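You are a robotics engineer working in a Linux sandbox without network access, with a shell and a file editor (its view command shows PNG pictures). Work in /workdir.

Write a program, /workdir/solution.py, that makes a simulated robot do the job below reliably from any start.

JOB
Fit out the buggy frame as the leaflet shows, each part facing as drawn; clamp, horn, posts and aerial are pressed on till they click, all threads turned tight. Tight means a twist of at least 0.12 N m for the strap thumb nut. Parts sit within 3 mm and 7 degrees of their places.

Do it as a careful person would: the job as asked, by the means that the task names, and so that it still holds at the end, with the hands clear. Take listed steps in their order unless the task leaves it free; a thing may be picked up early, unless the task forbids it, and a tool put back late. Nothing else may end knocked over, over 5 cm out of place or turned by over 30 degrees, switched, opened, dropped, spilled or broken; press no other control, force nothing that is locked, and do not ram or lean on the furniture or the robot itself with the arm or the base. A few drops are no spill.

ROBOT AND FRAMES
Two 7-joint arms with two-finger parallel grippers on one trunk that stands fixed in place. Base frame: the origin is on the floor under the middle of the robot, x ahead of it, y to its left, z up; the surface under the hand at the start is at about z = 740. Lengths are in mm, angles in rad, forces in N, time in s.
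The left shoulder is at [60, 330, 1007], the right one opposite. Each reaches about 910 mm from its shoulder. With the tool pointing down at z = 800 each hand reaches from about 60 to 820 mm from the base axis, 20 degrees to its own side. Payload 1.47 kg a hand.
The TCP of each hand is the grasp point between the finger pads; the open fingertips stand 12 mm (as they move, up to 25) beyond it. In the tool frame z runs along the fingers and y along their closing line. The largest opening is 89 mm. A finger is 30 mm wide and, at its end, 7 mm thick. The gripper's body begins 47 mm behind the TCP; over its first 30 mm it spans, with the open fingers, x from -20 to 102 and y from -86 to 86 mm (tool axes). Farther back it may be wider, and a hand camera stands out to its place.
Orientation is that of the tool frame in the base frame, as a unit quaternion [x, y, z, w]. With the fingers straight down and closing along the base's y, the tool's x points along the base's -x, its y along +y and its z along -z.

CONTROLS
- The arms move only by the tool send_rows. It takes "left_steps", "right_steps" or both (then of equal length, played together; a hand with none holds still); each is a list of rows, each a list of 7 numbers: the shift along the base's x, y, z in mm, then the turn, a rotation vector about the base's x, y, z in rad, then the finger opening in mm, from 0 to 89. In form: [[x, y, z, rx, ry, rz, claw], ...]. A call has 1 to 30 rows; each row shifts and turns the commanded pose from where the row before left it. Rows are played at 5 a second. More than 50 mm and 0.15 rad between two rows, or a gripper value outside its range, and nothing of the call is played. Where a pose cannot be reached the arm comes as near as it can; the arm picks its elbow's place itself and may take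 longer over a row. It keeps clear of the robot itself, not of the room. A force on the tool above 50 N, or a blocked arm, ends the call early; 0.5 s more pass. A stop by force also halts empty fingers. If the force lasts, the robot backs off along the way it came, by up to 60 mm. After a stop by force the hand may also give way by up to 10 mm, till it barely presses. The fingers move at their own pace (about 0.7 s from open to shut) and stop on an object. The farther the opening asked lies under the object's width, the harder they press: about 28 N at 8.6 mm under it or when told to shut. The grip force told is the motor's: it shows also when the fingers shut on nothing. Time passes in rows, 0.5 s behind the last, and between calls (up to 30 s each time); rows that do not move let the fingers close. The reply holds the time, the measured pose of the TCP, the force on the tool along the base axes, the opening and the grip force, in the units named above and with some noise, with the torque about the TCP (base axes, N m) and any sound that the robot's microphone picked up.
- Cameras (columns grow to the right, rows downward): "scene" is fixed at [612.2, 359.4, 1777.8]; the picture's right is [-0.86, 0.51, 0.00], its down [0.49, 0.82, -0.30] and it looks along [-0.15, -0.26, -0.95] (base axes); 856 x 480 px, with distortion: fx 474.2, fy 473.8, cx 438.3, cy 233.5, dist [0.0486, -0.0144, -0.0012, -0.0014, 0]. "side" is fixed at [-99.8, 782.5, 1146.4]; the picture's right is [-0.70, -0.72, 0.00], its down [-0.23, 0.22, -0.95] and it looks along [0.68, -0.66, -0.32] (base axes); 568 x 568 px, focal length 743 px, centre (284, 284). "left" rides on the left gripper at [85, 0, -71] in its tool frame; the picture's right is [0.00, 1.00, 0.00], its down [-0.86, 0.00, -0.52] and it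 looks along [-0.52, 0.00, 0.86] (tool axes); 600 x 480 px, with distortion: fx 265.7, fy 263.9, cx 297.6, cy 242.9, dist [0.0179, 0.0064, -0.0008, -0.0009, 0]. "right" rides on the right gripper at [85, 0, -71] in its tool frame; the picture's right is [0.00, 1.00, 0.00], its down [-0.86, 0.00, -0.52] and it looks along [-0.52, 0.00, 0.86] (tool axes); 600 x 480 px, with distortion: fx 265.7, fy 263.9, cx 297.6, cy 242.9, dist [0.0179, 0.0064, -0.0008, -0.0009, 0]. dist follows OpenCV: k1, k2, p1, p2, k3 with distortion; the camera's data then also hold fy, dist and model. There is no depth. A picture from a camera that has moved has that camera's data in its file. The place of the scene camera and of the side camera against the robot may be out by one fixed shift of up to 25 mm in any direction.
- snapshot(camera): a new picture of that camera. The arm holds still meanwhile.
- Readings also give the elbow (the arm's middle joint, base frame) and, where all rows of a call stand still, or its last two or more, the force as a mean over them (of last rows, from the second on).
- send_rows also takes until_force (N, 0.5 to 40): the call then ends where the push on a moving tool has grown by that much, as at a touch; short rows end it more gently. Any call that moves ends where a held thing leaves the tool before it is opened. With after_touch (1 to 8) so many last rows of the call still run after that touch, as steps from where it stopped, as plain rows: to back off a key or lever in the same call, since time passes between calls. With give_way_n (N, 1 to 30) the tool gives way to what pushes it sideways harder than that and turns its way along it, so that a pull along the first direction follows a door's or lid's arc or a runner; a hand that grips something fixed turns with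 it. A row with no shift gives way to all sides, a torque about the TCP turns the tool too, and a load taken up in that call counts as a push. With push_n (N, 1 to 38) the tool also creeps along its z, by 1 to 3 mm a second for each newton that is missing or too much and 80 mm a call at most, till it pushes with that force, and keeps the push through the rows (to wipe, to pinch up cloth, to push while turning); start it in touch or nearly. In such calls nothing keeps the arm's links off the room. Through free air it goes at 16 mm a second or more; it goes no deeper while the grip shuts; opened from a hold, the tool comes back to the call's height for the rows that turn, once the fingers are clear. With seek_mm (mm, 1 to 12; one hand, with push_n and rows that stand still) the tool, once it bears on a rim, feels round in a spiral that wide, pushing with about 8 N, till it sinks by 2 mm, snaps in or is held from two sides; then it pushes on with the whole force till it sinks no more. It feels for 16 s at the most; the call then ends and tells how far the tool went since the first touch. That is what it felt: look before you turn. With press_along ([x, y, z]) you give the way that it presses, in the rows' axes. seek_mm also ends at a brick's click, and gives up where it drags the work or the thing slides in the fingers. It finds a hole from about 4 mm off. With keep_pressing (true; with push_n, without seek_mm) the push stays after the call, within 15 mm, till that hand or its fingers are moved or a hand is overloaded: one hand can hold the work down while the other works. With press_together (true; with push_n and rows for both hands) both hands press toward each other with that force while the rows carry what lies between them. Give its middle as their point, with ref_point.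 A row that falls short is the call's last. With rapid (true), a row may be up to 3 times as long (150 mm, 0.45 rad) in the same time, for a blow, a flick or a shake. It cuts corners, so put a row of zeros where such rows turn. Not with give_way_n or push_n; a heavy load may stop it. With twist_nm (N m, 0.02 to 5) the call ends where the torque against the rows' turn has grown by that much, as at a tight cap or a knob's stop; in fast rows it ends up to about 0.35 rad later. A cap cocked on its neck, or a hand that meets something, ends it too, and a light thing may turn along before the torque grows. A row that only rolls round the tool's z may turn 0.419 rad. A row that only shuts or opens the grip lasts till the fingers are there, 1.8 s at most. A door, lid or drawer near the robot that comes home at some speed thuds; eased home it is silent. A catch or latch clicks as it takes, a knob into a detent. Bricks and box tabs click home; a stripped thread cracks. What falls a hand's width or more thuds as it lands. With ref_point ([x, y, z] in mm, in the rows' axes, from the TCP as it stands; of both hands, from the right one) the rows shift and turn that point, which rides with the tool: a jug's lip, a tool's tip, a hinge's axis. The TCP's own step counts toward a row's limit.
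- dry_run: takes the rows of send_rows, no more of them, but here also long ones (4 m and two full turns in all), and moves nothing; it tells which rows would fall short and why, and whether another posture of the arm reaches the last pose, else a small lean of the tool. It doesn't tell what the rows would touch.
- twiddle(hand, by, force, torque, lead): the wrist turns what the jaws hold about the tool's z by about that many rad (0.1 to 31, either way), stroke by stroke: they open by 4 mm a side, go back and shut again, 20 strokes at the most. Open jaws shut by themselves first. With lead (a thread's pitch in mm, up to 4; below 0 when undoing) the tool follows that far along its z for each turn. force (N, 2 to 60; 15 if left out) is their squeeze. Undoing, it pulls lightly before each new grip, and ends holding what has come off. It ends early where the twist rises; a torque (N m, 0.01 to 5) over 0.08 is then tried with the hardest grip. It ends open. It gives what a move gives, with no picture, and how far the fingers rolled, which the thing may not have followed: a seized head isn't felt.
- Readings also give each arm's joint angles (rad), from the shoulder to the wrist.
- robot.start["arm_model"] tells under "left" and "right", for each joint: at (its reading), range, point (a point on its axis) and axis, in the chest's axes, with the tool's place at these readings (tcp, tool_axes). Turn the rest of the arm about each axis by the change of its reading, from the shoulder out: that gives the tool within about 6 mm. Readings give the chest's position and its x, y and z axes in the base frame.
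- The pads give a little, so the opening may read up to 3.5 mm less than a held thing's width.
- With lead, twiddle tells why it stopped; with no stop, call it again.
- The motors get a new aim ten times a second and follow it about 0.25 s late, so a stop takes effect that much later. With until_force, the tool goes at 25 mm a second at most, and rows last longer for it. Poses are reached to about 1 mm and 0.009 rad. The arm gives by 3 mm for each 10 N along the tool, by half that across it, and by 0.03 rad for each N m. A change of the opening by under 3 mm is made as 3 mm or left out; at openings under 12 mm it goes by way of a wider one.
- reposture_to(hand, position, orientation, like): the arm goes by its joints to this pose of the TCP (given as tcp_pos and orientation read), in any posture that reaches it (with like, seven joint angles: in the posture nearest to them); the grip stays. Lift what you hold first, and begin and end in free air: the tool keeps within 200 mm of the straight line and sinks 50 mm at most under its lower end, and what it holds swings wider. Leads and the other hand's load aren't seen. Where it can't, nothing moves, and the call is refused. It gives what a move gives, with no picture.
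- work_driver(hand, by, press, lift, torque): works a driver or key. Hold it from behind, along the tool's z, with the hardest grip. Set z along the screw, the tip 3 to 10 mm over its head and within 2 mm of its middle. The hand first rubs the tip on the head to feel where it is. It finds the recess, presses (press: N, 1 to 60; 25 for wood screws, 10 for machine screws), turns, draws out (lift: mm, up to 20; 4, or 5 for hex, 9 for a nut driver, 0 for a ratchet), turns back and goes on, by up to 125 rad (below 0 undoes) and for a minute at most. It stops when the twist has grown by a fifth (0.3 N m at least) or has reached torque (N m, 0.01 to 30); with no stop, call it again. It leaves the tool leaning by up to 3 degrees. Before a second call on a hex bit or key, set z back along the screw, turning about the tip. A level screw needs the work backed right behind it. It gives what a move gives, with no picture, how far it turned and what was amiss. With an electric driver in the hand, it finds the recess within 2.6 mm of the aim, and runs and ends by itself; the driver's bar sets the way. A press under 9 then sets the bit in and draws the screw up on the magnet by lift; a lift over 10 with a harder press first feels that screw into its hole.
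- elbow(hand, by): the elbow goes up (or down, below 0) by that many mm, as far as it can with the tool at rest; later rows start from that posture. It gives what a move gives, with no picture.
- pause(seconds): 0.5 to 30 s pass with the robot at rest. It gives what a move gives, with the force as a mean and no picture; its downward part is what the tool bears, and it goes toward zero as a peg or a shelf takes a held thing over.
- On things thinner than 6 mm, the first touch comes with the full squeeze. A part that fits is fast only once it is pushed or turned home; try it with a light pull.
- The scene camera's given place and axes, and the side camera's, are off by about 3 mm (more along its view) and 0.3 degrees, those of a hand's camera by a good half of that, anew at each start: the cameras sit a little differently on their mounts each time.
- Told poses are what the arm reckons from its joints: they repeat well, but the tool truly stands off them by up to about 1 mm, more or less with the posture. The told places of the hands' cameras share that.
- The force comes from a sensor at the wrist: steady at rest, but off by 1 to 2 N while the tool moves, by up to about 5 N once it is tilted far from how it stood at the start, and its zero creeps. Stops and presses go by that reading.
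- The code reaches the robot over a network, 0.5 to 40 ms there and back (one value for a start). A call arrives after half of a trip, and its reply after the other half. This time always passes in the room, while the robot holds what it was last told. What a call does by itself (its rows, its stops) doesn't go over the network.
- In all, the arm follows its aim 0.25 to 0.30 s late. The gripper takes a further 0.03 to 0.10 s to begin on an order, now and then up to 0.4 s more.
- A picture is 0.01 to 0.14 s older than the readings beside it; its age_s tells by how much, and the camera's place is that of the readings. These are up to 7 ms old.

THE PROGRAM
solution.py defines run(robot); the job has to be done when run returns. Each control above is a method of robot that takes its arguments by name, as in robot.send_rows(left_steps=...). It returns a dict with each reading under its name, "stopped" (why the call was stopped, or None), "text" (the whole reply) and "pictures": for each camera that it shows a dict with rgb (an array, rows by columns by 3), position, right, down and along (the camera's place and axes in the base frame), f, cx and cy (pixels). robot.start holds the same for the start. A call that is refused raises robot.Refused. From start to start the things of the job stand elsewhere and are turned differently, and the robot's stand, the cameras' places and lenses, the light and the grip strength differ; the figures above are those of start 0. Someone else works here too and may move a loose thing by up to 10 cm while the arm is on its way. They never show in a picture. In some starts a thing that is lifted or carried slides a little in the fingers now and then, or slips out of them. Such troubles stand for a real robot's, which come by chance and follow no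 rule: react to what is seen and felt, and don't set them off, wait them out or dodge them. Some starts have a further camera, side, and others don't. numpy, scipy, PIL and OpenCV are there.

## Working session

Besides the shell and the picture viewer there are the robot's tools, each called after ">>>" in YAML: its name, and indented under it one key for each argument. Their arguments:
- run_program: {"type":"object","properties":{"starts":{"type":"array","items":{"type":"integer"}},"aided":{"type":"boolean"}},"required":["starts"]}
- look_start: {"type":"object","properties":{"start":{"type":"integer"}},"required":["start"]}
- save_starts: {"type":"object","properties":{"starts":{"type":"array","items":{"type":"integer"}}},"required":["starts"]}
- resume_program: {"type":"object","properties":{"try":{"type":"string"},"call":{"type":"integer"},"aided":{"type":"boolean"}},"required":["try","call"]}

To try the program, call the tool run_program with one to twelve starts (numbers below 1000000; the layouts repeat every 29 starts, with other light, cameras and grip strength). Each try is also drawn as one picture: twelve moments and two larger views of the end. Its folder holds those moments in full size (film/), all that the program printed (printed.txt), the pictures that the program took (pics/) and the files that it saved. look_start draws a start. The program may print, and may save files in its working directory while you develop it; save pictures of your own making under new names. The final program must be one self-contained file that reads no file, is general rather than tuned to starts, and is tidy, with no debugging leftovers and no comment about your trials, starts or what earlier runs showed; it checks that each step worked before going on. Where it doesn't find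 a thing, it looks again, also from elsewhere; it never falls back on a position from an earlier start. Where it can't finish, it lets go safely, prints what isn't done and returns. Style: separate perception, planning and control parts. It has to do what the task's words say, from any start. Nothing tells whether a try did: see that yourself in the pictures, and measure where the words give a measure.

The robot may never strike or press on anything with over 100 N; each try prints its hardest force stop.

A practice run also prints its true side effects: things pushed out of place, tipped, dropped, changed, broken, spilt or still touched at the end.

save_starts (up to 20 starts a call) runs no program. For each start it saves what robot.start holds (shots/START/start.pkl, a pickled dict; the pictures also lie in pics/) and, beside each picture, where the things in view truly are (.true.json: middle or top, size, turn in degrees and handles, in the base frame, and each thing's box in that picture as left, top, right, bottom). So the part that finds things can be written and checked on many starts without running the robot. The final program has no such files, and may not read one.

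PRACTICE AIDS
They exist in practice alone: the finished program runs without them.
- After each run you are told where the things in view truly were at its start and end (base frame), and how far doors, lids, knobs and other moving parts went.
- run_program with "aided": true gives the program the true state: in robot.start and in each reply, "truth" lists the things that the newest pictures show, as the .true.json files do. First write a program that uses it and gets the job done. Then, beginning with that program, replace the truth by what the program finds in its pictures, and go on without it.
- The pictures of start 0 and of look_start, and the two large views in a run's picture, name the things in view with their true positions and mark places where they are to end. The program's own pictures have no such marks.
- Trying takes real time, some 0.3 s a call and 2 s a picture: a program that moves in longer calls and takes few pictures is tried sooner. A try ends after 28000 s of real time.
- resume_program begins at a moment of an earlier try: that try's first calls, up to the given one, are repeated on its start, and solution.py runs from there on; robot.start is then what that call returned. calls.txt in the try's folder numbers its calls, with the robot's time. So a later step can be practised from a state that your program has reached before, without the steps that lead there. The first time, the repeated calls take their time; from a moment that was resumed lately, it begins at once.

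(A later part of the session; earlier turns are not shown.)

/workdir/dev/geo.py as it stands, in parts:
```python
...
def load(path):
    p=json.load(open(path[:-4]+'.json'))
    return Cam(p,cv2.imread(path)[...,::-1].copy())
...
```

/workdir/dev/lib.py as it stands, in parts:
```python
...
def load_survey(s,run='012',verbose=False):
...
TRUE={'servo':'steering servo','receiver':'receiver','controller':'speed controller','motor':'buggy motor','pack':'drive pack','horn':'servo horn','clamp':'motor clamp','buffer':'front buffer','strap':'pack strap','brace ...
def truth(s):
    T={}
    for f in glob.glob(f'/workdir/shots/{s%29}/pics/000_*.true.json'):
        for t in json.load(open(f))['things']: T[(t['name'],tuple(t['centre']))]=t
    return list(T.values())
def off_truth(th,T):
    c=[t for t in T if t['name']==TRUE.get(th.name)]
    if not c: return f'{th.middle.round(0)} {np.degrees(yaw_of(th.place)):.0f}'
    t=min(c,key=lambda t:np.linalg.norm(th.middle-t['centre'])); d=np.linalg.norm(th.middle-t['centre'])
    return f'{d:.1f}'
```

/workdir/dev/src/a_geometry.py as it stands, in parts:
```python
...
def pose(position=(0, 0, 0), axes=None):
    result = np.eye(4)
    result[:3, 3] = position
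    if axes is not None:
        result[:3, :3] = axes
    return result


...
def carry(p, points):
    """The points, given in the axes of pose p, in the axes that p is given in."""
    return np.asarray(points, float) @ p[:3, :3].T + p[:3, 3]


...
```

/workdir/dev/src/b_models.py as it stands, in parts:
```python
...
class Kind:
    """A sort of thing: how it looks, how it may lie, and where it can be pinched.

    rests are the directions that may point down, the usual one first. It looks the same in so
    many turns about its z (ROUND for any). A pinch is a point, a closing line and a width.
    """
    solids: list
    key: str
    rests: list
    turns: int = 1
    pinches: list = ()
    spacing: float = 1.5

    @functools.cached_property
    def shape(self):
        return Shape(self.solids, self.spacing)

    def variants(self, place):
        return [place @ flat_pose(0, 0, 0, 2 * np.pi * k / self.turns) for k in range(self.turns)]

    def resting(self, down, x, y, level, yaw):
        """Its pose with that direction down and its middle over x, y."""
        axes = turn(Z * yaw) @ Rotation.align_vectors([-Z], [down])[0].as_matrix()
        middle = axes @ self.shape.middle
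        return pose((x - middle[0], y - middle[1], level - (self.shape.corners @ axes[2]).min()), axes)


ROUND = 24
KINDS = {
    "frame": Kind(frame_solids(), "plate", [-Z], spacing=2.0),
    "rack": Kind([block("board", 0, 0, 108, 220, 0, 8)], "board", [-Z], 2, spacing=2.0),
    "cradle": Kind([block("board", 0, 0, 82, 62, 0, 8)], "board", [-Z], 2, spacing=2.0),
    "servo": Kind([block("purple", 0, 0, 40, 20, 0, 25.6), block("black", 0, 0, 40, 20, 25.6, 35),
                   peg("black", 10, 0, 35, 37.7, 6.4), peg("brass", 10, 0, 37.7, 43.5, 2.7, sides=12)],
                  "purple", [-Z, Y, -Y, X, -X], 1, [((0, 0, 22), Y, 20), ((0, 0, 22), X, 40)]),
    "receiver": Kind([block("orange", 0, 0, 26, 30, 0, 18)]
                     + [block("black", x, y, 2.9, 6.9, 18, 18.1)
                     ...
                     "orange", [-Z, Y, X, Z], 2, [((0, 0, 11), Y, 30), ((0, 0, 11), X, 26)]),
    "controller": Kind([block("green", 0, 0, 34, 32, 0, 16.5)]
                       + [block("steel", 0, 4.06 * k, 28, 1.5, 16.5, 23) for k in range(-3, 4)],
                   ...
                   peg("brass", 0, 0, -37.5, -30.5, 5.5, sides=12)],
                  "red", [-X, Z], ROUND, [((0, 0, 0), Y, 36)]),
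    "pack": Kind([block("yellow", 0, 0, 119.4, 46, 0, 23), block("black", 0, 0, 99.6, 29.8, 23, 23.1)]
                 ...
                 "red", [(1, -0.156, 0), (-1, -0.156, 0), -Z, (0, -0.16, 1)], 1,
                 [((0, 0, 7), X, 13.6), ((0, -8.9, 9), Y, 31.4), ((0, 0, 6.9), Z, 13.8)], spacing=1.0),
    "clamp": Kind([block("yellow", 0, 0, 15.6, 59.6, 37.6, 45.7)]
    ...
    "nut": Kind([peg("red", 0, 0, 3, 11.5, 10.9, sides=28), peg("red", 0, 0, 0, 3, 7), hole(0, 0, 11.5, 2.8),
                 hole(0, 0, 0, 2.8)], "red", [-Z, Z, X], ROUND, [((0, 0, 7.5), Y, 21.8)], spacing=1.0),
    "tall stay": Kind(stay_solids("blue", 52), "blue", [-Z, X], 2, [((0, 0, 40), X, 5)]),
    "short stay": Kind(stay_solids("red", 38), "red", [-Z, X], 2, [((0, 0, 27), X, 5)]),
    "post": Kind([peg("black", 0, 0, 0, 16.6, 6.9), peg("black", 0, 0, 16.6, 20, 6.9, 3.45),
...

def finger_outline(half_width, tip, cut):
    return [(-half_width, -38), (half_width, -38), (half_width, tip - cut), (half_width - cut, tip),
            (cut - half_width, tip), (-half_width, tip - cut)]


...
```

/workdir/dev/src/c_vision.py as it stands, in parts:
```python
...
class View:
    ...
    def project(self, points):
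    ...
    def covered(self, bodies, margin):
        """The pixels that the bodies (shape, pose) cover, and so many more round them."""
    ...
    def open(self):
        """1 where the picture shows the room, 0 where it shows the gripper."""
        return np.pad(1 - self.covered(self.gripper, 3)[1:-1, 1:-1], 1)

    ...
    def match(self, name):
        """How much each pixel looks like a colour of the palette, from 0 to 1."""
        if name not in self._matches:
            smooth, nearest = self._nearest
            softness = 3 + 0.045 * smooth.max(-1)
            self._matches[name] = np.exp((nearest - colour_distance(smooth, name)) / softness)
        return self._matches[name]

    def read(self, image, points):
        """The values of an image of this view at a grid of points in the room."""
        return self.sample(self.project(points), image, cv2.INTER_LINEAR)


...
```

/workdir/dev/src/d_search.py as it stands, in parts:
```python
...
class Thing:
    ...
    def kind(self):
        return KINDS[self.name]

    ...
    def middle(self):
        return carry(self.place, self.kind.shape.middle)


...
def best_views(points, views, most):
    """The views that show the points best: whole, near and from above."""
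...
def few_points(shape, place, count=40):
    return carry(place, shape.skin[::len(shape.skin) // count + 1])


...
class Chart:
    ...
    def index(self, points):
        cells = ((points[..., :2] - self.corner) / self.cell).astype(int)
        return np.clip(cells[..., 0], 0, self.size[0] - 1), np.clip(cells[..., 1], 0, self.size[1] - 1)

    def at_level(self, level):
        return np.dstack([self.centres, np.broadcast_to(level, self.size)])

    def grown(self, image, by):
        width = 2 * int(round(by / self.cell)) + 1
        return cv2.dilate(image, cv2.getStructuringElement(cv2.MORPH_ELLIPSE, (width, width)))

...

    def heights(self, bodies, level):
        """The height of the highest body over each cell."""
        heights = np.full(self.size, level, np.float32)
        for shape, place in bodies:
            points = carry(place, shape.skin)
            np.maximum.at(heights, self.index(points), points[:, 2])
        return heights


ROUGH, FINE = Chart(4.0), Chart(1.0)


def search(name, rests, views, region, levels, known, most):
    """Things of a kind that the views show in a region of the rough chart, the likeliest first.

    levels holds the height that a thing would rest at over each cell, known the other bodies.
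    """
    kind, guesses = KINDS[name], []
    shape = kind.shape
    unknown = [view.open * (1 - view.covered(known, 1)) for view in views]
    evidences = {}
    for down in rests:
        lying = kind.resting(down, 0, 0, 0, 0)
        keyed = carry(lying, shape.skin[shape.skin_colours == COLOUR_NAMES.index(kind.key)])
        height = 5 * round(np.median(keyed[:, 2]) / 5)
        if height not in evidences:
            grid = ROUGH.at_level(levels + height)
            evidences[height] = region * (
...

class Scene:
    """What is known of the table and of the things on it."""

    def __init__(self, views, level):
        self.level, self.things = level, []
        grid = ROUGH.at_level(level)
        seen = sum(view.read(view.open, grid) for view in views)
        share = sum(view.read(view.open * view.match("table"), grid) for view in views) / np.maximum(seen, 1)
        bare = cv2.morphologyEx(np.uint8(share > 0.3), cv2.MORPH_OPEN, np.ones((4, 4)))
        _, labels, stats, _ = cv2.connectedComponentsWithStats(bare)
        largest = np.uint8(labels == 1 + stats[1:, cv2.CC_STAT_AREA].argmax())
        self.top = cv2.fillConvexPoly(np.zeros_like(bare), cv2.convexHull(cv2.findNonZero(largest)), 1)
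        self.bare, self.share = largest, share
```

View /workdir/start0/pics/000_scene.png

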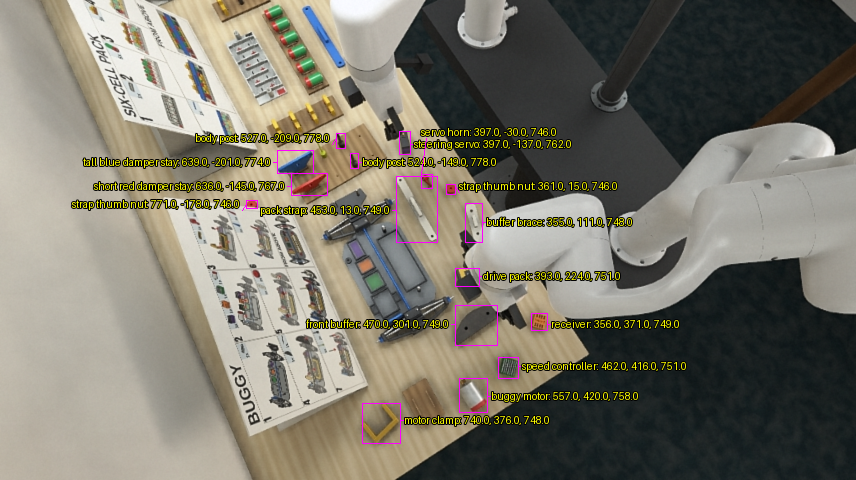

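View /workdir/out/leaf9.png

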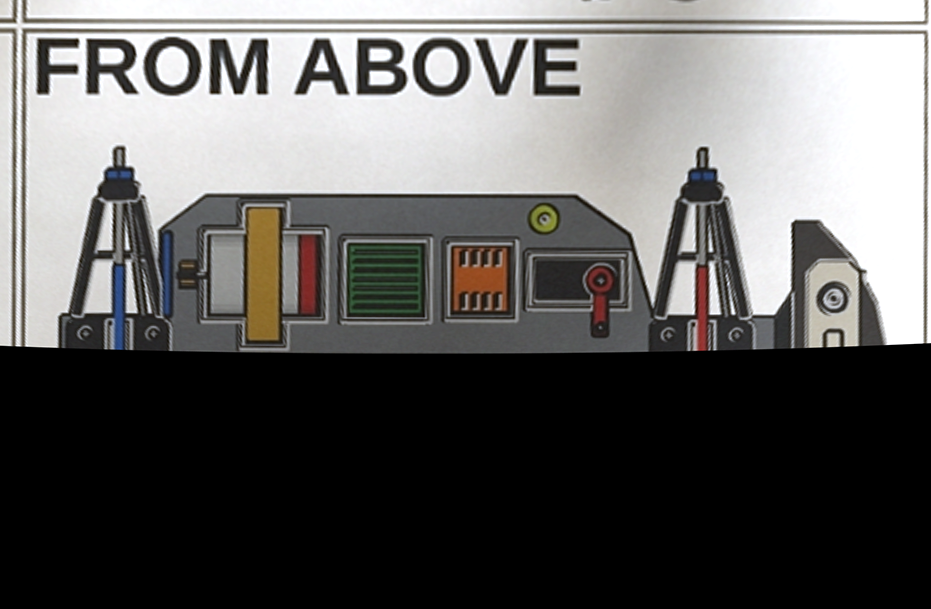

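```bash
cd /workdir; ls out pics | head -60; ls runs/005_start0/pics runs/006_start0/pics | head -80; python3 - <<'E'
import json
print(json.dumps(json.load(open('/workdir/shots/0/pics/000_scene.true.json'))['things'][0]))
E
```

```text
out:
frame.pkl
joint.pkl
lay0.png
lay1.png
leaf1.png
leaf2.png
leaf3.png
leaf4.png
leaf5.png
leaf6.png
leaf7.png
leaf8.png
leaf9.png
leafb2.png
leafb3.png
leafb5.png
leafb6.png
leafb8.png
leafb9.png
m1.png
m2.png

pics:
runs/005_start0/pics:
000_left.json
000_left.png
000_right.json
000_right.png
000_scene.json
000_scene.png
000_side.json
000_side.png
005_left.json
005_left.png
009_left.json
009_left.png
014_left.json
014_left.png
019_left.json
019_left.png
021_left.json
021_left.png
023_left.json
023_left.png
025_left.json
025_left.png
028_left.json
028_left.png
030_left.json
030_left.png
032_left.json
032_left.png
034_left.json
034_left.png
036_left.json
036_left.png
039_left.json
039_left.png
042_left.json
042_left.png
045_left.json
045_left.png
047_left.json
047_left.png
049_left.json
049_left.png
051_left.json
051_left.png
053_left.json
053_left.png
056_left.json
056_left.png
058_left.json
058_left.png
061_left.json
061_left.png
064_left.json
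064_left.png
066_left.json
066_left.png
068_left.json
068_left.png
070_left.json
070_left.png
073_left.json
073_left.png
078_right.json
078_right.png
083_right.json
083_right.png
087_right.json
087_right.png
093_right.json
093_right.png
095_right.json
095_right.png
097_right.json
097_right.png
100_right.json
100_right.png
102_right.json
102_right.png
104_right.json
{"name": "buggy motor", "centre": [557.0, 420.0, 758.0], "size": [63.0, 36.0, 36.0], "yaw": 94.0, "tilt": 0, "foot_top_z": [740.0, 776.0], "box": [459, 378, 487, 412]}
```

```bash
cd /workdir; cat > dev/t2.py <<'E'
from lib import *
ims=[]
for s in (0,3,4,6,7,22,24,28):
    st,views,cams=load_survey(s)
    T=truth(s); m=[t for t in T if t['name']=='buggy motor'][0]
    c=np.array(m['centre']); row=[]
    for v in best_views(c[None]+np.zeros((3,3)),views,2):
        p=v.project(c).astype(int); r=45
        pad=lambda a: np.pad(a,((r,r),(r,r))+((0,0),)*(a.ndim-2))[p[1]:p[1]+2*r,p[0]:p[0]+2*r]
        row+= [np.clip(pad(v.rgb)[...,::-1],0,255).astype(np.uint8), (255*np.dstack([pad(v.match(n)) for n in ('steel','table','red')])).astype(np.uint8)]
    while len(row)<4: row.append(np.zeros((90,90,3),np.uint8))
    ims.append(np.vstack(row))
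    f=search('motor',[-X],views,np.ones(ROUGH.size,np.float32),np.full(ROUGH.size,740.),[],6)
    print(s,[(round(t.score,2),off_truth(t,T)) for t in f])
cv2.imwrite('out/m1.png',cv2.resize(np.hstack(ims),None,fx=2,fy=2))
E
python3 dev/t2.py
```

```text
0 []
3 []
4 []
6 [(np.float64(0.49), '3.7')]
7 []
22 [(np.float64(0.21), '892.9')]
24 [(np.float64(0.74), '2.2')]
28 [(np.float64(0.73), '3.1')]
```

View /workdir/out/m1.png

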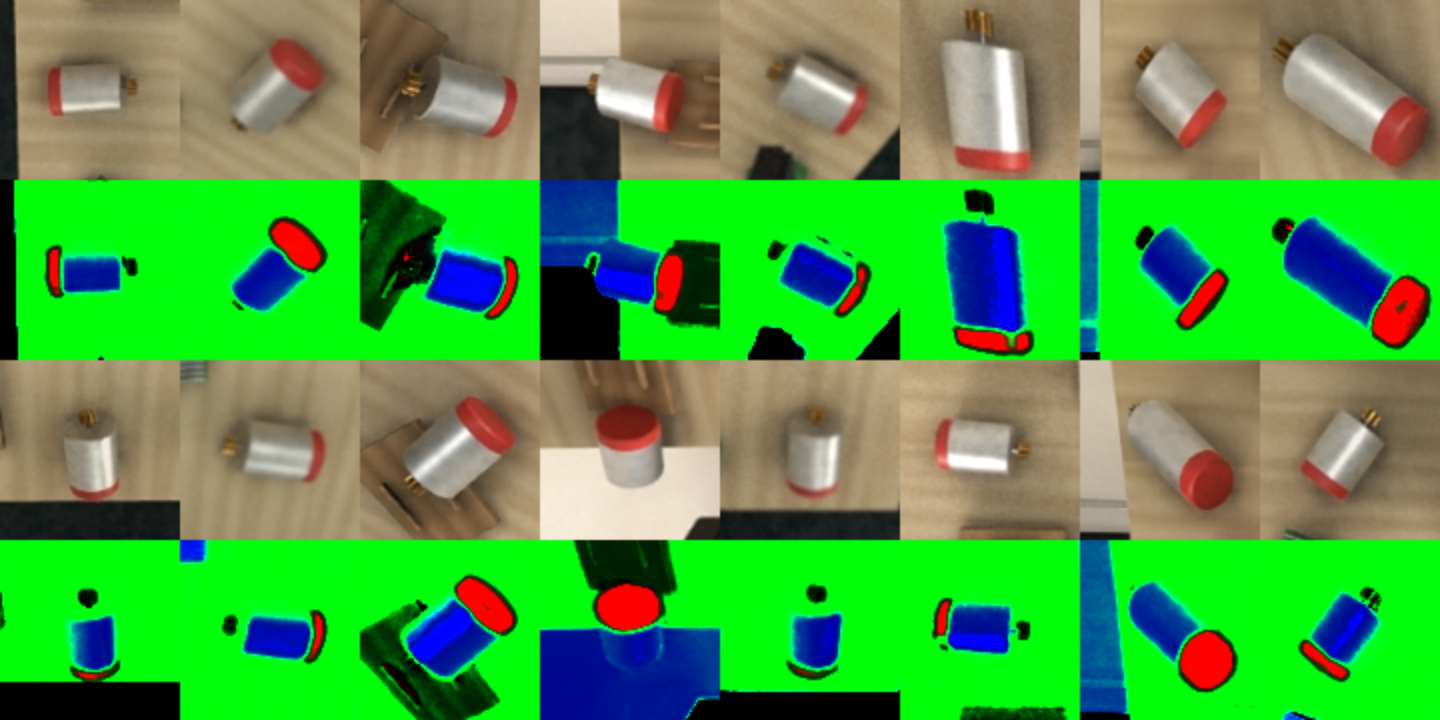

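```bash
cd /workdir; python3 - <<'E'
p='dev/src/d_search.py'; s=open(p).read()
a=s.index('    def heights(self, bodies, level):'); b=s.index('ROUGH, FINE =')
s=s[:a]+'''    def heights(self, bodies, level):
        """The height of the highest body over each cell."""
        heights = np.full(self.size, level, np.float32)
        solids = [carry(place, np.vstack([s.bottom, s.top])) for shape, place in bodies for s in shape.solids]
        for corners in sorted(solids, key=lambda corners: corners[:, 2].max()):
            cells = np.rint(16 * ((corners[:, :2] - self.corner) / self.cell - 0.5)).astype(np.int32)
            cv2.fillConvexPoly(heights, cv2.convexHull(cells[:, ::-1].copy()), corners[:, 2].max(), shift=4)
        return heights

    def around(self, point, radius):
        return np.float32(np.linalg.norm(self.centres - point[:2], axis=-1) < radius)


'''+s[b:]
a=s.index('class Scene:')
s=s[:a]+'''def overlap(a, b):
    """The share of the smaller of two things that lies in or at the other, as seen from above."""
    a, b = sorted((a, b), key=lambda thing: thing.kind.shape.radius)
    hull = cv2.convexHull(np.float32(carry(b.place, b.kind.shape.corners)[:, :2]))
    return np.mean([cv2.pointPolygonTest(hull, (x, y), False) > 0 for x, y, _ in few_points(*a.body)])


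class Scene:
    """What is known of the table and of the things on it."""

    def __init__(self, views, level):
        self.level, self.things = level, []
        self.bare = self.bare_table(views)
        self.top = cv2.fillConvexPoly(np.zeros_like(self.bare), cv2.convexHull(cv2.findNonZero(self.bare)), 1)

    def bodies(self, *without):
        return [thing.body for thing in self.things if thing not in without]

    def named(self, *names):
        return [thing for thing in self.things if thing.name in names]

    def bare_table(self, views):
        """The cells where the views show the table, or where known things hide it."""
        grid = ROUGH.at_level(self.level)
        hidden = [view.covered(self.bodies(), 3) for view in views]
        seen = sum(view.read(view.open, grid) for view in views)
        table = sum(view.read(view.open * np.maximum(view.match("table"), mask), grid)
                    for view, mask in zip(views, hidden))
        bare = cv2.morphologyEx(np.uint8(table > 0.4 * np.maximum(seen, 1)), cv2.MORPH_OPEN, np.ones((3, 3)))
        _, labels, stats, _ = cv2.connectedComponentsWithStats(bare, connectivity=4)
        return np.uint8(labels == 1 + stats[1:, cv2.CC_STAT_AREA].argmax())

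    def find(self, wanted, views, region, least, usual=True):
        """Adds those of the wanted things (names, repeated as often as they occur) that the views show."""
        wanted, known = list(wanted), self.bodies()
        levels = ROUGH.heights([thing.body for thing in self.named("rack", "cradle")], self.level)
        found = [thing for name in dict.fromkeys(wanted) for thing in search(
            name, KINDS[name].rests[:KINDS[name].usual if usual else None], views, region, levels, known, 8)]
        added = []
        for thing in sorted(found, key=lambda thing: -thing.score):
            if thing.name in wanted and thing.score > least and all(overlap(thing, a) < 0.3 for a in added):
                wanted.remove(thing.name)
                added.append(thing)
        self.things += added
        return added
'''
open(p,'w').write(s)
p='dev/src/b_models.py'; s=open(p).read()
s=s.replace("    spacing: float = 1.5\n","    spacing: float = 1.5\n    usual: int = 1\n")
s=s.replace("((0, 0, 6.9), Z, 13.8)], spacing=1.0),","((0, 0, 6.9), Z, 13.8)], spacing=1.0, usual=3),")
s=s.replace('"red", [-Z, Z, X], ROUND, [((0, 0, 7.5), Y, 21.8)], spacing=1.0),','"red", [-Z, Z, X], ROUND, [((0, 0, 7.5), Y, 21.8)], spacing=1.0),')
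open(p,'w').write(s)
E
cat > dev/t2.py <<'E'
from lib import *
PARTS=['servo','receiver','controller','motor','pack','horn','clamp','buffer','strap','brace','nut','nut','tall stay','short stay','post','post','aerial']
ims=[]
for s in [int(a) for a in sys.argv[1:]]:
    st,views,cams=load_survey(s); T=truth(s); t0=time.time()
    sc=Scene(views,740.); reg=np.float32(ROUGH.grown(sc.top,12))
    for w in (['frame'],['rack'],['cradle'],PARTS): sc.find(w,views,reg,0.3)
    print(s,round(time.time()-t0),'|'.join(f'{t.name} {t.score:.2f} {off_truth(t,T)}' for t in sc.things))
    miss=list(PARTS)
    for t in sc.things:
        if t.name in miss: miss.remove(t.name)
    print('   missing',miss)
    bare=sc.bare_table(views); H=ROUGH.heights(sc.bodies(),740.)
    im=np.dstack([bare*120,bare*120+sc.top*50,np.clip((H>740)*120+bare*120,0,255)]).astype(np.uint8)
    ims.append(im[::-1,::-1])
while len(ims)%4: ims.append(ims[0]*0)
cv2.imwrite('out/m%d.png'%(1 if sys.argv[1]=='0' else 2),np.hstack(ims))
E
python3 dev/t2.py 0 3 4 6 > out/a.txt & python3 dev/t2.py 7 22 24 28 > out/b.txt; wait; cat out/a.txt out/b.txt; python3 -c "
import cv2,numpy as np
cv2.imwrite('out/m1.png',np.vstack([cv2.imread('out/m1.png'),cv2.imread('out/m2.png')]))"
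```

```text
0 31 frame 0.73 [580.  80. 760.] -90|rack 0.80 [ 556. -179.  744.] 93|cradle 0.65 [654. 386. 744.] 91|buffer 0.94 1.4|nut 0.82 0.6|brace 0.78 0.7|pack 0.77 0.5|clamp 0.75 2.0|servo 0.74 1.1|receiver 0.74 0.5|horn 0.72 2.0|controller 0.65 2.2|tall stay 0.65 0.5|short stay 0.54 422.7|strap 0.50 346.2|post 0.42 498.1
   missing ['motor', 'nut', 'post', 'aerial']
3 33 frame 0.73 [531.  82. 760.] -90|rack 0.76 [ 520. -187.  744.] 94|cradle 0.73 [605. 389. 744.] 89|nut 0.82 0.2|pack 0.78 1.3|nut 0.76 2.3|brace 0.74 1.0|buffer 0.72 2.0|strap 0.70 0.9|servo 0.70 1.1|tall stay 0.70 0.3|horn 0.68 0.6|clamp 0.66 3.5|controller 0.60 2.2|post 0.51 521.2|short stay 0.51 415.6|post 0.42 494.5
   missing ['receiver', 'motor', 'aerial']
4 29 frame 0.71 [579. -17. 760.] -90|rack 0.74 [ 555. -273.  744.] 91|cradle 0.60 [524. 298. 744.] 58|buffer 0.89 1.4|nut 0.83 0.4|nut 0.83 0.8|pack 0.83 2.0|servo 0.78 2.5|brace 0.77 0.7|controller 0.75 1.9|horn 0.74 0.8|clamp 0.74 1.9|receiver 0.73 1.8|short stay 0.61 363.3|tall stay 0.59 1.2|strap 0.56 544.6
   missing ['motor', 'post', 'post', 'aerial']
6 24 frame 0.73 [631.  31. 760.] -90|rack 0.71 [ 734. -253.  744.] 91|cradle 0.68 [758. 356. 744.] 85|buffer 0.85 1.9|nut 0.82 0.6|short stay 0.82 1.3|nut 0.82 1.8|pack 0.80 0.5|brace 0.73 0.7|receiver 0.69 0.6|horn 0.68 1.6|clamp 0.65 1.4|controller 0.63 1.8|servo 0.62 0.6|tall stay 0.59 0.7|strap 0.57 488.8|motor 0.52 8.7|post 0.46 484.4
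   missing ['post', 'aerial']
7 27 frame 0.72 [678.  79. 760.] -90|rack 0.75 [ 678. -181.  744.] 90|cradle 0.66 [753. 385. 744.] 91|buffer 0.90 2.0|brace 0.79 2.7|strap 0.79 2.0|short stay 0.76 4.3|nut 0.75 1.0|pack 0.74 1.3|nut 0.72 2.7|servo 0.72 2.4|horn 0.61 5.5|receiver 0.59 1.0|controller 0.56 3.6|post 0.45 499.5|tall stay 0.41 322.7|clamp 0.32 626.2
   missing ['motor', 'post', 'aerial']
22 27 frame 0.70 [ 480. -119.  760.] -90|rack 0.74 [ 488. -401.  744.] 90|cradle 0.69 [545. 186. 744.] 90|buffer 0.89 2.0|tall stay 0.84 2.4|nut 0.82 1.3|short stay 0.76 1.7|brace 0.75 0.6|aerial 0.74 [ 499. -429.  796.] 0|pack 0.73 0.7|motor 0.71 2.3|receiver 0.68 2.1|strap 0.68 1.1|clamp 0.65 3.1|servo 0.64 2.3|nut 0.63 4.9|controller 0.55 3.1|horn 0.37 372.5
   missing ['post', 'post']
24 27 frame 0.69 [682. -20. 760.] -90|rack 0.76 [ 684. -291.  744.] 104|cradle 0.62 [751. 287. 744.] 89|buffer 0.88 2.4|brace 0.83 1.2|strap 0.82 1.7|short stay 0.82 1.9|nut 0.81 3.2|aerial 0.80 [ 702. -315.  796.] -0|pack 0.79 0.7|nut 0.79 2.0|motor 0.74 2.2|receiver 0.71 0.9|tall stay 0.71 1.5|clamp 0.68 0.4|horn 0.63 1.6|servo 0.58 1.0|controller 0.57 1.8
   missing ['post', 'post']
28 30 frame 0.71 [480. -18. 760.] -90|rack 0.76 [ 474. -282.  744.] 90|cradle 0.74 [554. 292. 744.] 90|buffer 0.87 1.4|nut 0.85 0.3|nut 0.85 1.5|short stay 0.78 1.4|pack 0.77 0.7|clamp 0.74 0.4|receiver 0.73 0.7|motor 0.73 3.1|controller 0.71 4.0|tall stay 0.68 374.7|brace 0.65 1.0|strap 0.49 534.7|servo 0.42 0.8|horn 0.31 503.2
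   missing ['post', 'post', 'aerial']
```

View /workdir/out/m1.png

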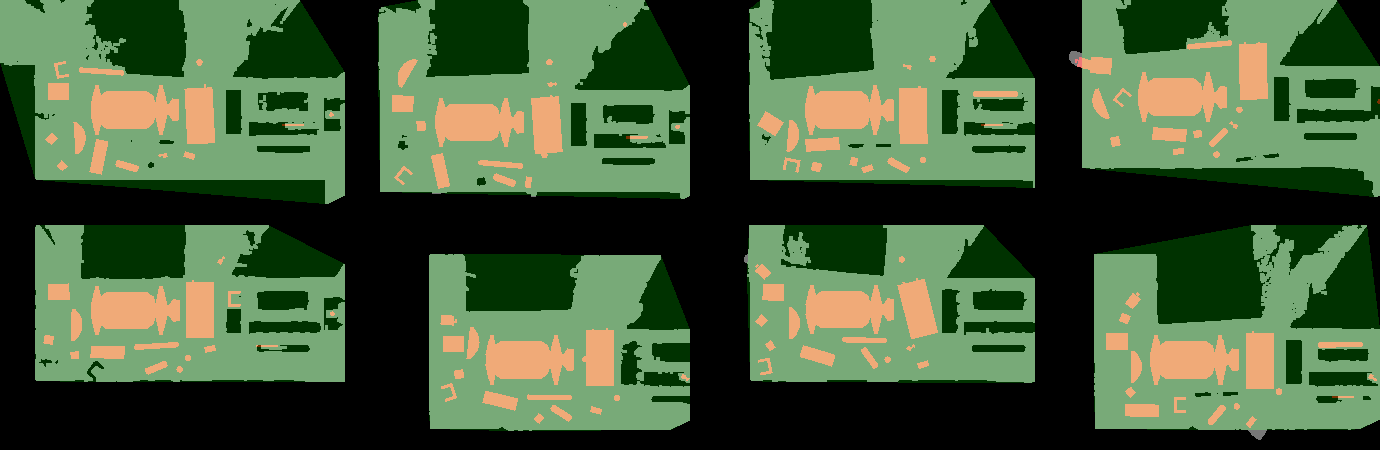

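```bash
cd /workdir; cat > dev/t3.py <<'E'
from lib import *
ims=[]
for s,ids in ((0,(4,5,11)),(28,(10,11,4))):
    st,views,cams=load_survey(s)
    for i in ids:
        v=views[i]
        ims.append(np.vstack([np.clip(v.rgb[...,::-1],0,255).astype(np.uint8),(255*np.dstack([v.match(n) for n in ('white','table','board')])).astype(np.uint8)])[::2,::2])
    print([c.table for c in cams.values()])
cv2.imwrite('out/m1.png',np.hstack(ims))
E
python3 dev/t3.py
```

```text
[array([177.174, 163.   , 129.59 ]), array([221.56 , 191.   , 146.251])]
[array([162.336, 146.   , 113.329]), array([151.832, 133.   , 102.398])]
```

View /workdir/out/m1.png

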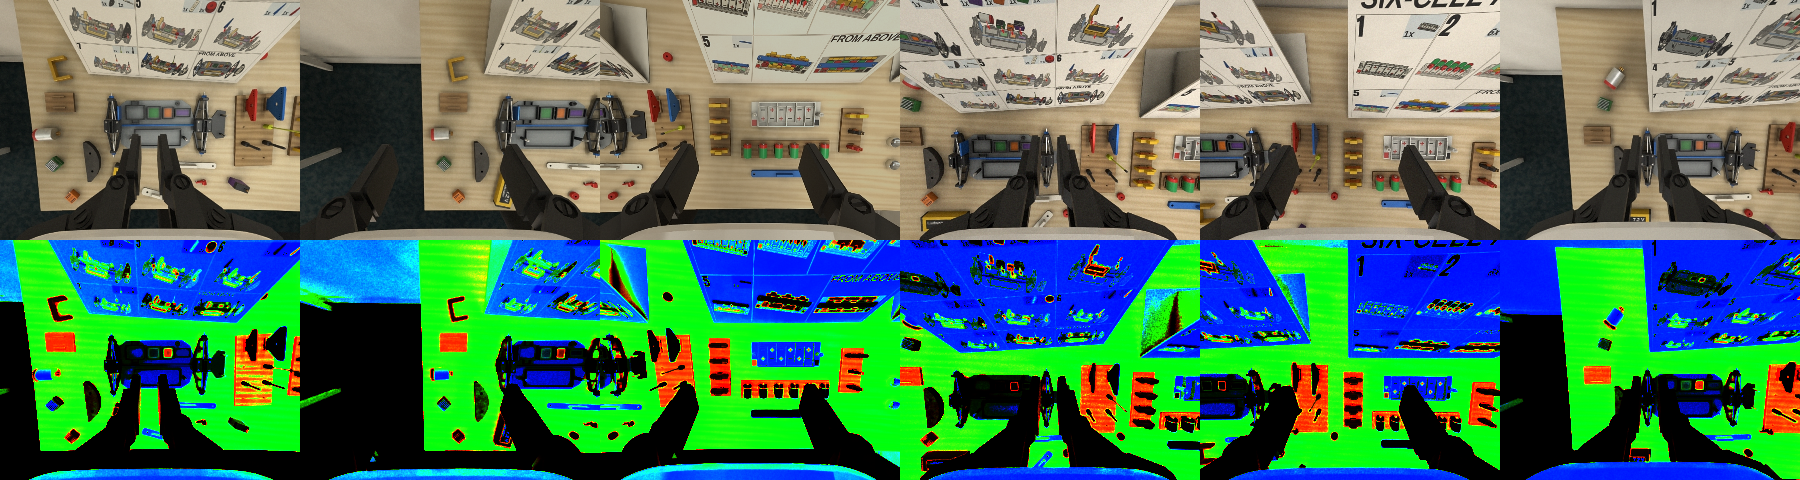

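```bash
cd /workdir; python3 - <<'E'
p='dev/src/d_search.py'; s=open(p).read()
s=s.replace('''        table = sum(view.read(view.open * np.maximum(view.match("table"), mask), grid)
                    for view, mask in zip(views, hidden))''','''        table = sum(view.read(view.open * np.maximum(view.match("table") - view.match("white"), mask), grid)
                    for view, mask in zip(views, hidden))''')
s=s.replace('''    def around(self, point, radius):''','''    def shrunk(self, image, by):
        return image.max() - self.grown(image.max() - image, by)

    def around(self, point, radius):''')
s+='''
    def take_stock(self, views):
        """Finds the frame, the stands and then the parts: first where they are usually laid out."""
        for name in ("frame", "rack", "cradle"):
            self.find([name], views, self.top, 0.45)
        self.map_table(views)
        racked = ROUGH.heights([thing.body for thing in self.named("rack")], 0) > 0
        self.find([name for name in self.missing() if name in RACKED], views, racked, 0.45)
        for frame in self.named("frame"):
            near = self.usable * ROUGH.around(frame.middle, 460)
            near *= np.abs(ROUGH.centres[..., 1] - frame.middle[1]) < 380
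            for least in (0.6, 0.5):
                self.find(self.missing(), views, near, least)
        self.map_table(views)

    def missing(self):
        names = [step.name for step in STEPS]
        for thing in self.named(*names):
            names.remove(thing.name)
        return names

    def map_table(self, views):
        """Marks where things may lie, and guesses the height of all that is not known."""
        self.bare = self.bare_table(views)
        inner = ROUGH.shrunk(self.top, 20)
        self.usable = ROUGH.grown(ROUGH.shrunk(ROUGH.grown(self.bare, 44), 44), 16)
        broad = ROUGH.grown(ROUGH.shrunk(1 - self.bare, 52), 52) * inner
        behind = ROUGH.centres[..., 0] > max([thing.middle[0] for thing in self.named("frame")] + [0]) + 60
        leaflets = np.minimum(2.0 * ROUGH.cell * np.cumsum(broad * behind, 0), 290) * broad * behind
        self.unknown = np.float32(self.level + np.maximum(45 * (1 - self.bare) * inner, leaflets))
'''
open(p,'w').write(s)
p='dev/src/b_models.py'; s=open(p).read()
s=s.replace('''def finger_outline(''','''RACKED = ("tall stay", "short stay", "post", "aerial")


@dataclass
class Step:
    """A part's seat in the frame's axes, how far it slides in, and how it is made fast."""
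    name: str
    seat: np.ndarray
    entry: float
    fastening: str = None


STEPS = [
    Step("servo", pose((73, 36, 3.3)), 6.5),
    Step("receiver", pose((30, 36, 3.3)), 6.5),
    Step("controller", pose((-12, 36, 3.3)), 6.5),
    Step("motor", pose((-66, 38, 21.3), np.array([Z, -Y, X]).T), 8.3),
    Step("pack", pose((0, -38, 3.3)), 7.6),
    Step("horn", pose((83, 36, 41)), 5.8, "click"),
    Step("clamp", pose((-66, 38, 3.3)), 7.0, "click"),
    Step("buffer", pose((186, 0, 3.3)), 31.7),
    Step("strap", pose((0, -38, 27.2)), 12.0),
    Step("brace", pose((186, 0, 21.1)), 13.9),
    Step("nut", pose((78, -38, 32.4)), 6.8, "thread"),
    Step("nut", pose((-78, -38, 32.4)), 6.8, "thread"),
    Step("tall stay", pose((-128.5, 0, 29.1)), 8.8),
    Step("short stay", pose((128.5, 0, 29.1)), 8.8),
    Step("post", pose((186, 28, 25.3)), 9.7, "click"),
    Step("post", pose((186, -28, 25.3)), 9.7, "click"),
    Step("aerial", pose((58, 63, 11.6)), 6.6, "click"),
]


def finger_outline(''')
s=s.replace('''"red", [-X, Z], ROUND, [((0, 0, 0), Y, 36)]),''','''"steel", [-X, Z], ROUND, [((0, 0, 0), Y, 36)]),''')
open(p,'w').write(s)
E
cat > dev/t2.py <<'E'
from lib import *
ims=[]
for s in [int(a) for a in sys.argv[2:]]:
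    st,views,cams=load_survey(s); T=truth(s); t0=time.time()
    sc=Scene(views,740.); sc.take_stock(views)
    print(s,round(time.time()-t0),'missing',sc.missing(),'|'.join(f'{t.name} {t.score:.2f} {off_truth(t,T)}' for t in sc.things if t.score<0.6 or (t.name in TRUE and float(off_truth(t,T))>4)))
    H=ROUGH.heights(sc.bodies(),740.)
    im=np.dstack([np.clip((sc.unknown-740)*1.+80*(sc.unknown>740),0,255),sc.bare*80+sc.top*40,np.clip((H-740)*3+100*(H>740),0,255)]).astype(np.uint8)
    ims.append(im[::-1,::-1])
    pickle.dump(sc.__dict__|{'things':[(t.name,t.place,t.score) for t in sc.things]},open(f'out/scene{s%29}.pkl','wb'))
while len(ims)%4: ims.append(ims[0]*0)
cv2.imwrite(f'out/m{sys.argv[1]}.png',np.vstack([np.hstack(ims[i:i+4]) for i in range(0,len(ims),4)]))
E
cat > dev/both.sh <<'E'
# usage: both.sh script "starts A" "starts B"
python3 dev/$1 1 $2 > out/a.txt 2>&1 & python3 dev/$1 2 $3 > out/b.txt 2>&1; wait; cat out/a.txt out/b.txt
python3 -c "
import cv2,numpy as np
cv2.imwrite('out/m1.png',np.vstack([cv2.imread('out/m1.png'),cv2.imread('out/m2.png')]))" 2>/dev/null
E
export OMP_NUM_THREADS=1 OPENBLAS_NUM_THREADS=1; bash dev/both.sh t2.py "0 3 4 6" "7 22 24 28"
```

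```text
0 22 missing ['post', 'aerial'] motor 0.54 2.2
3 20 missing ['receiver', 'post', 'post', 'aerial'] motor 0.50 1.7
4 23 missing ['post', 'aerial'] tall stay 0.59 1.2|motor 0.55 6.3
6 20 missing ['motor', 'post', 'post', 'aerial'] tall stay 0.60 0.7
7 21 missing ['post', 'post', 'aerial'] short stay 0.76 4.1|tall stay 0.47 24.1|horn 0.61 5.5|receiver 0.59 1.0|controller 0.56 3.6|motor 0.55 1.4
22 19 missing ['horn', 'post'] nut 0.63 4.9|controller 0.55 3.1
24 20 missing ['post'] servo 0.58 1.0|controller 0.57 1.8
28 20 missing ['servo', 'post', 'post'] horn 0.59 7.0
```

View /workdir/out/m1.png

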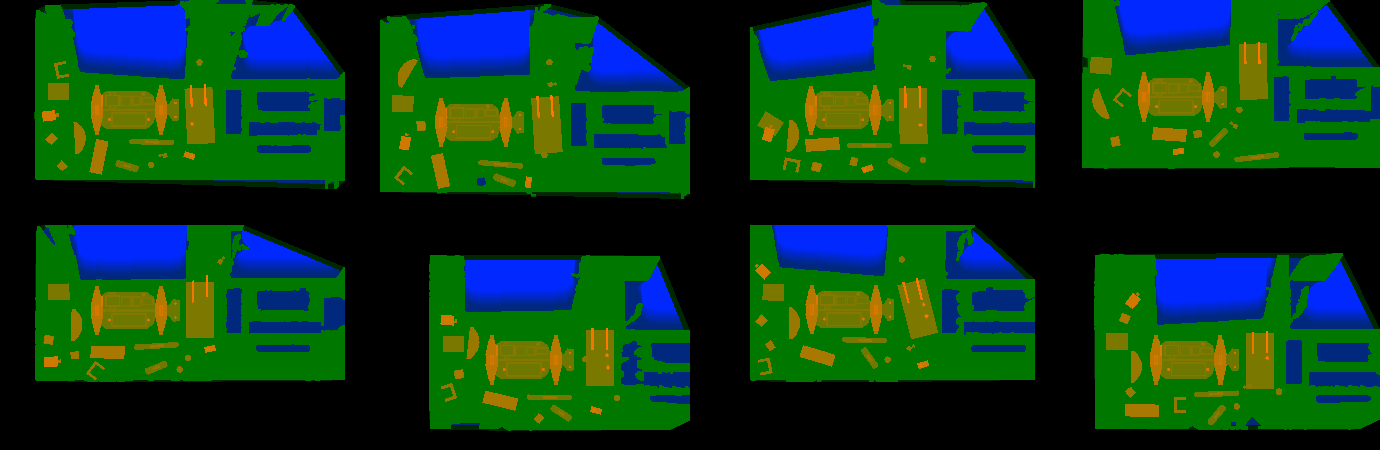

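```bash
cd /workdir; python3 - <<'E'
p='dev/src/d_search.py'; s=open(p).read()
s=s.replace('''    unknown = [view.open * (1 - view.covered(known, 1)) for view in views]''','''    hiding = [(other, place) for other, place in known if kind.key == "board" or other.highs[:, 2].max() != BOARD]
    unknown = [view.open * (1 - view.covered(hiding, 1)) for view in views]''')
a=s.index('    def bare_table(self, views):'); b=s.index('    def find(self')
s=s[:a]+'''    def shown(self, views, images):
        """The cells where images of the views mostly say yes."""
        grid = ROUGH.at_level(self.level)
        seen = sum(view.read(view.open, grid) for view in views)
        return np.uint8(sum(view.read(view.open * image, grid) for view, image in zip(views, images))
                        > 0.4 * np.maximum(seen, 1))

    def bare_table(self, views):
        """The cells where the views show the table, or where known things hide it."""
        bare = self.shown(views, [np.maximum(view.match("table") - view.match("white"),
                                             view.covered(self.bodies(), 3)) for view in views])
        return ROUGH.patches(cv2.morphologyEx(bare, cv2.MORPH_OPEN, np.ones((3, 3))), 1e5)

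'''+s[b:]
s=s.replace('''    def around(self, point, radius):''','''    def patches(self, image, area):
        """The connected patches of an image that are larger than area."""
        _, labels, stats, _ = cv2.connectedComponentsWithStats(image, connectivity=4)
        return image * (stats[labels, cv2.CC_STAT_AREA] * self.cell ** 2 > area)

    def around(self, point, radius):''')
a=s.index('        broad = ROUGH.grown(')
s=s[:a]+'''        paper = self.shown(views, [view.match("white") * (1 - view.covered(self.bodies(), 3)) for view in views])
        paper = ROUGH.grown(ROUGH.shrunk(ROUGH.grown(paper * inner, 12), 20), 8)
        leaflets = np.maximum.accumulate(ROUGH.patches(paper, 15000), 0)
        ramps = np.minimum(1.9 * ROUGH.cell * np.cumsum(leaflets, 0), 290) + 10 * leaflets
        self.unknown = np.float32(self.level + np.maximum(45 * (1 - self.bare) * inner * (1 - leaflets), ramps))
'''
open(p,'w').write(s)
p='dev/src/b_models.py'; s=open(p).read()
s=s.replace('ROUND = 24\n','ROUND = 24\nBOARD = 8\n').replace('108, 220, 0, 8)','108, 220, 0, BOARD)').replace('82, 62, 0, 8)','82, 62, 0, BOARD)')
open(p,'w').write(s)
E
cat > dev/t3.py <<'E'
from lib import *
ims=[]
for s,name in ((3,'receiver'),(28,'servo'),(22,'horn'),(28,'horn'),(7,'horn'),(7,'receiver'),(24,'controller'),(4,'motor')):
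    st,views,cams=load_survey(s)
    T=truth(s); m=[t for t in T if t['name']==TRUE[name]][0]; print(m)
    c=np.array(m['centre']); row=[]
    for v in best_views(c[None]+np.zeros((3,3)),views,2):
        p=v.project(c).astype(int); r=36
        pad=lambda a: np.pad(a,((r,r),(r,r))+((0,0),)*(a.ndim-2))[p[1]:p[1]+2*r,p[0]:p[0]+2*r]
        row+= [np.clip(pad(v.rgb)[...,::-1],0,255).astype(np.uint8), (255*np.dstack([pad(v.match(n)) for n in ('black','table',KINDS[name].key)])).astype(np.uint8)]
    while len(row)<4: row.append(np.zeros((2*r,2*r,3),np.uint8))
    ims.append(np.vstack(row))
cv2.imwrite('out/m3.png',cv2.resize(np.hstack(ims),None,fx=2.3,fy=2.3))
E
export OMP_NUM_THREADS=1 OPENBLAS_NUM_THREADS=1; bash dev/both.sh t2.py "0 3 4 6" "7 22 24 28"; python3 dev/t3.py
```

```text
0 23 missing [] motor 0.54 2.2
3 22 missing ['receiver'] motor 0.50 1.7
4 24 missing [] tall stay 0.59 1.2|motor 0.56 6.3
6 21 missing ['motor'] tall stay 0.60 0.7
7 21 missing [] short stay 0.76 4.2|tall stay 0.47 23.9|horn 0.61 5.5|receiver 0.59 1.0|controller 0.56 3.6|motor 0.55 1.4
22 21 missing [] nut 0.63 4.9|controller 0.55 3.1
24 22 missing [] servo 0.58 1.0|controller 0.57 1.8
28 22 missing ['servo'] 
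{'name': 'receiver', 'centre': [293.0, 73.0, 749.0], 'size': [26.0, 30.0, 18.0], 'yaw': -170.0, 'tilt': 0, 'foot_top_z': [740.0, 758.0], 'box': [149, 52, 185, 83]}
{'name': 'steering servo', 'centre': [230.0, -244.0, 762.0], 'size': [40.0, 20.0, 44.0], 'yaw': 145.0, 'tilt': 0, 'foot_top_z': [740.0, 783.0]}
{'name': 'servo horn', 'centre': [409.0, -369.0, 755.0], 'size': [14.0, 32.0, 17.0], 'yaw': 5.0, 'tilt': 90, 'foot_top_z': [748.0, 763.0], 'box': [-17, 92, 4, 122]}
{'name': 'servo horn', 'centre': [372.0, -230.0, 752.0], 'size': [14.0, 32.0, 17.0], 'yaw': 113.0, 'tilt': 90, 'foot_top_z': [741.0, 764.0], 'box': [-21, 26, -4, 41]}
{'name': 'servo horn', 'centre': [874.0, -267.0, 746.0], 'size': [14.0, 32.0, 17.0], 'yaw': -30.0, 'tilt': 90, 'foot_top_z': [737.0, 755.0]}
{'name': 'receiver', 'centre': [500.0, 321.0, 749.0], 'size': [26.0, 30.0, 18.0], 'yaw': -175.0, 'tilt': 0, 'foot_top_z': [740.0, 758.0], 'box': [377, 224, 398, 242]}
{'name': 'speed controller', 'centre': [637.0, 335.0, 751.0], 'size': [34.0, 32.0, 23.0], 'yaw': 48.0, 'tilt': 0, 'foot_top_z': [740.0, 763.0], 'box': [390, 258, 420, 284]}
{'name': 'buggy motor', 'centre': [484.0, 304.0, 763.0], 'size': [63.0, 36.0, 36.0], 'yaw': 162.0, 'tilt': 11, 'foot_top_z': [740.0, 787.0], 'box': [402, 164, 445, 213]}
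```

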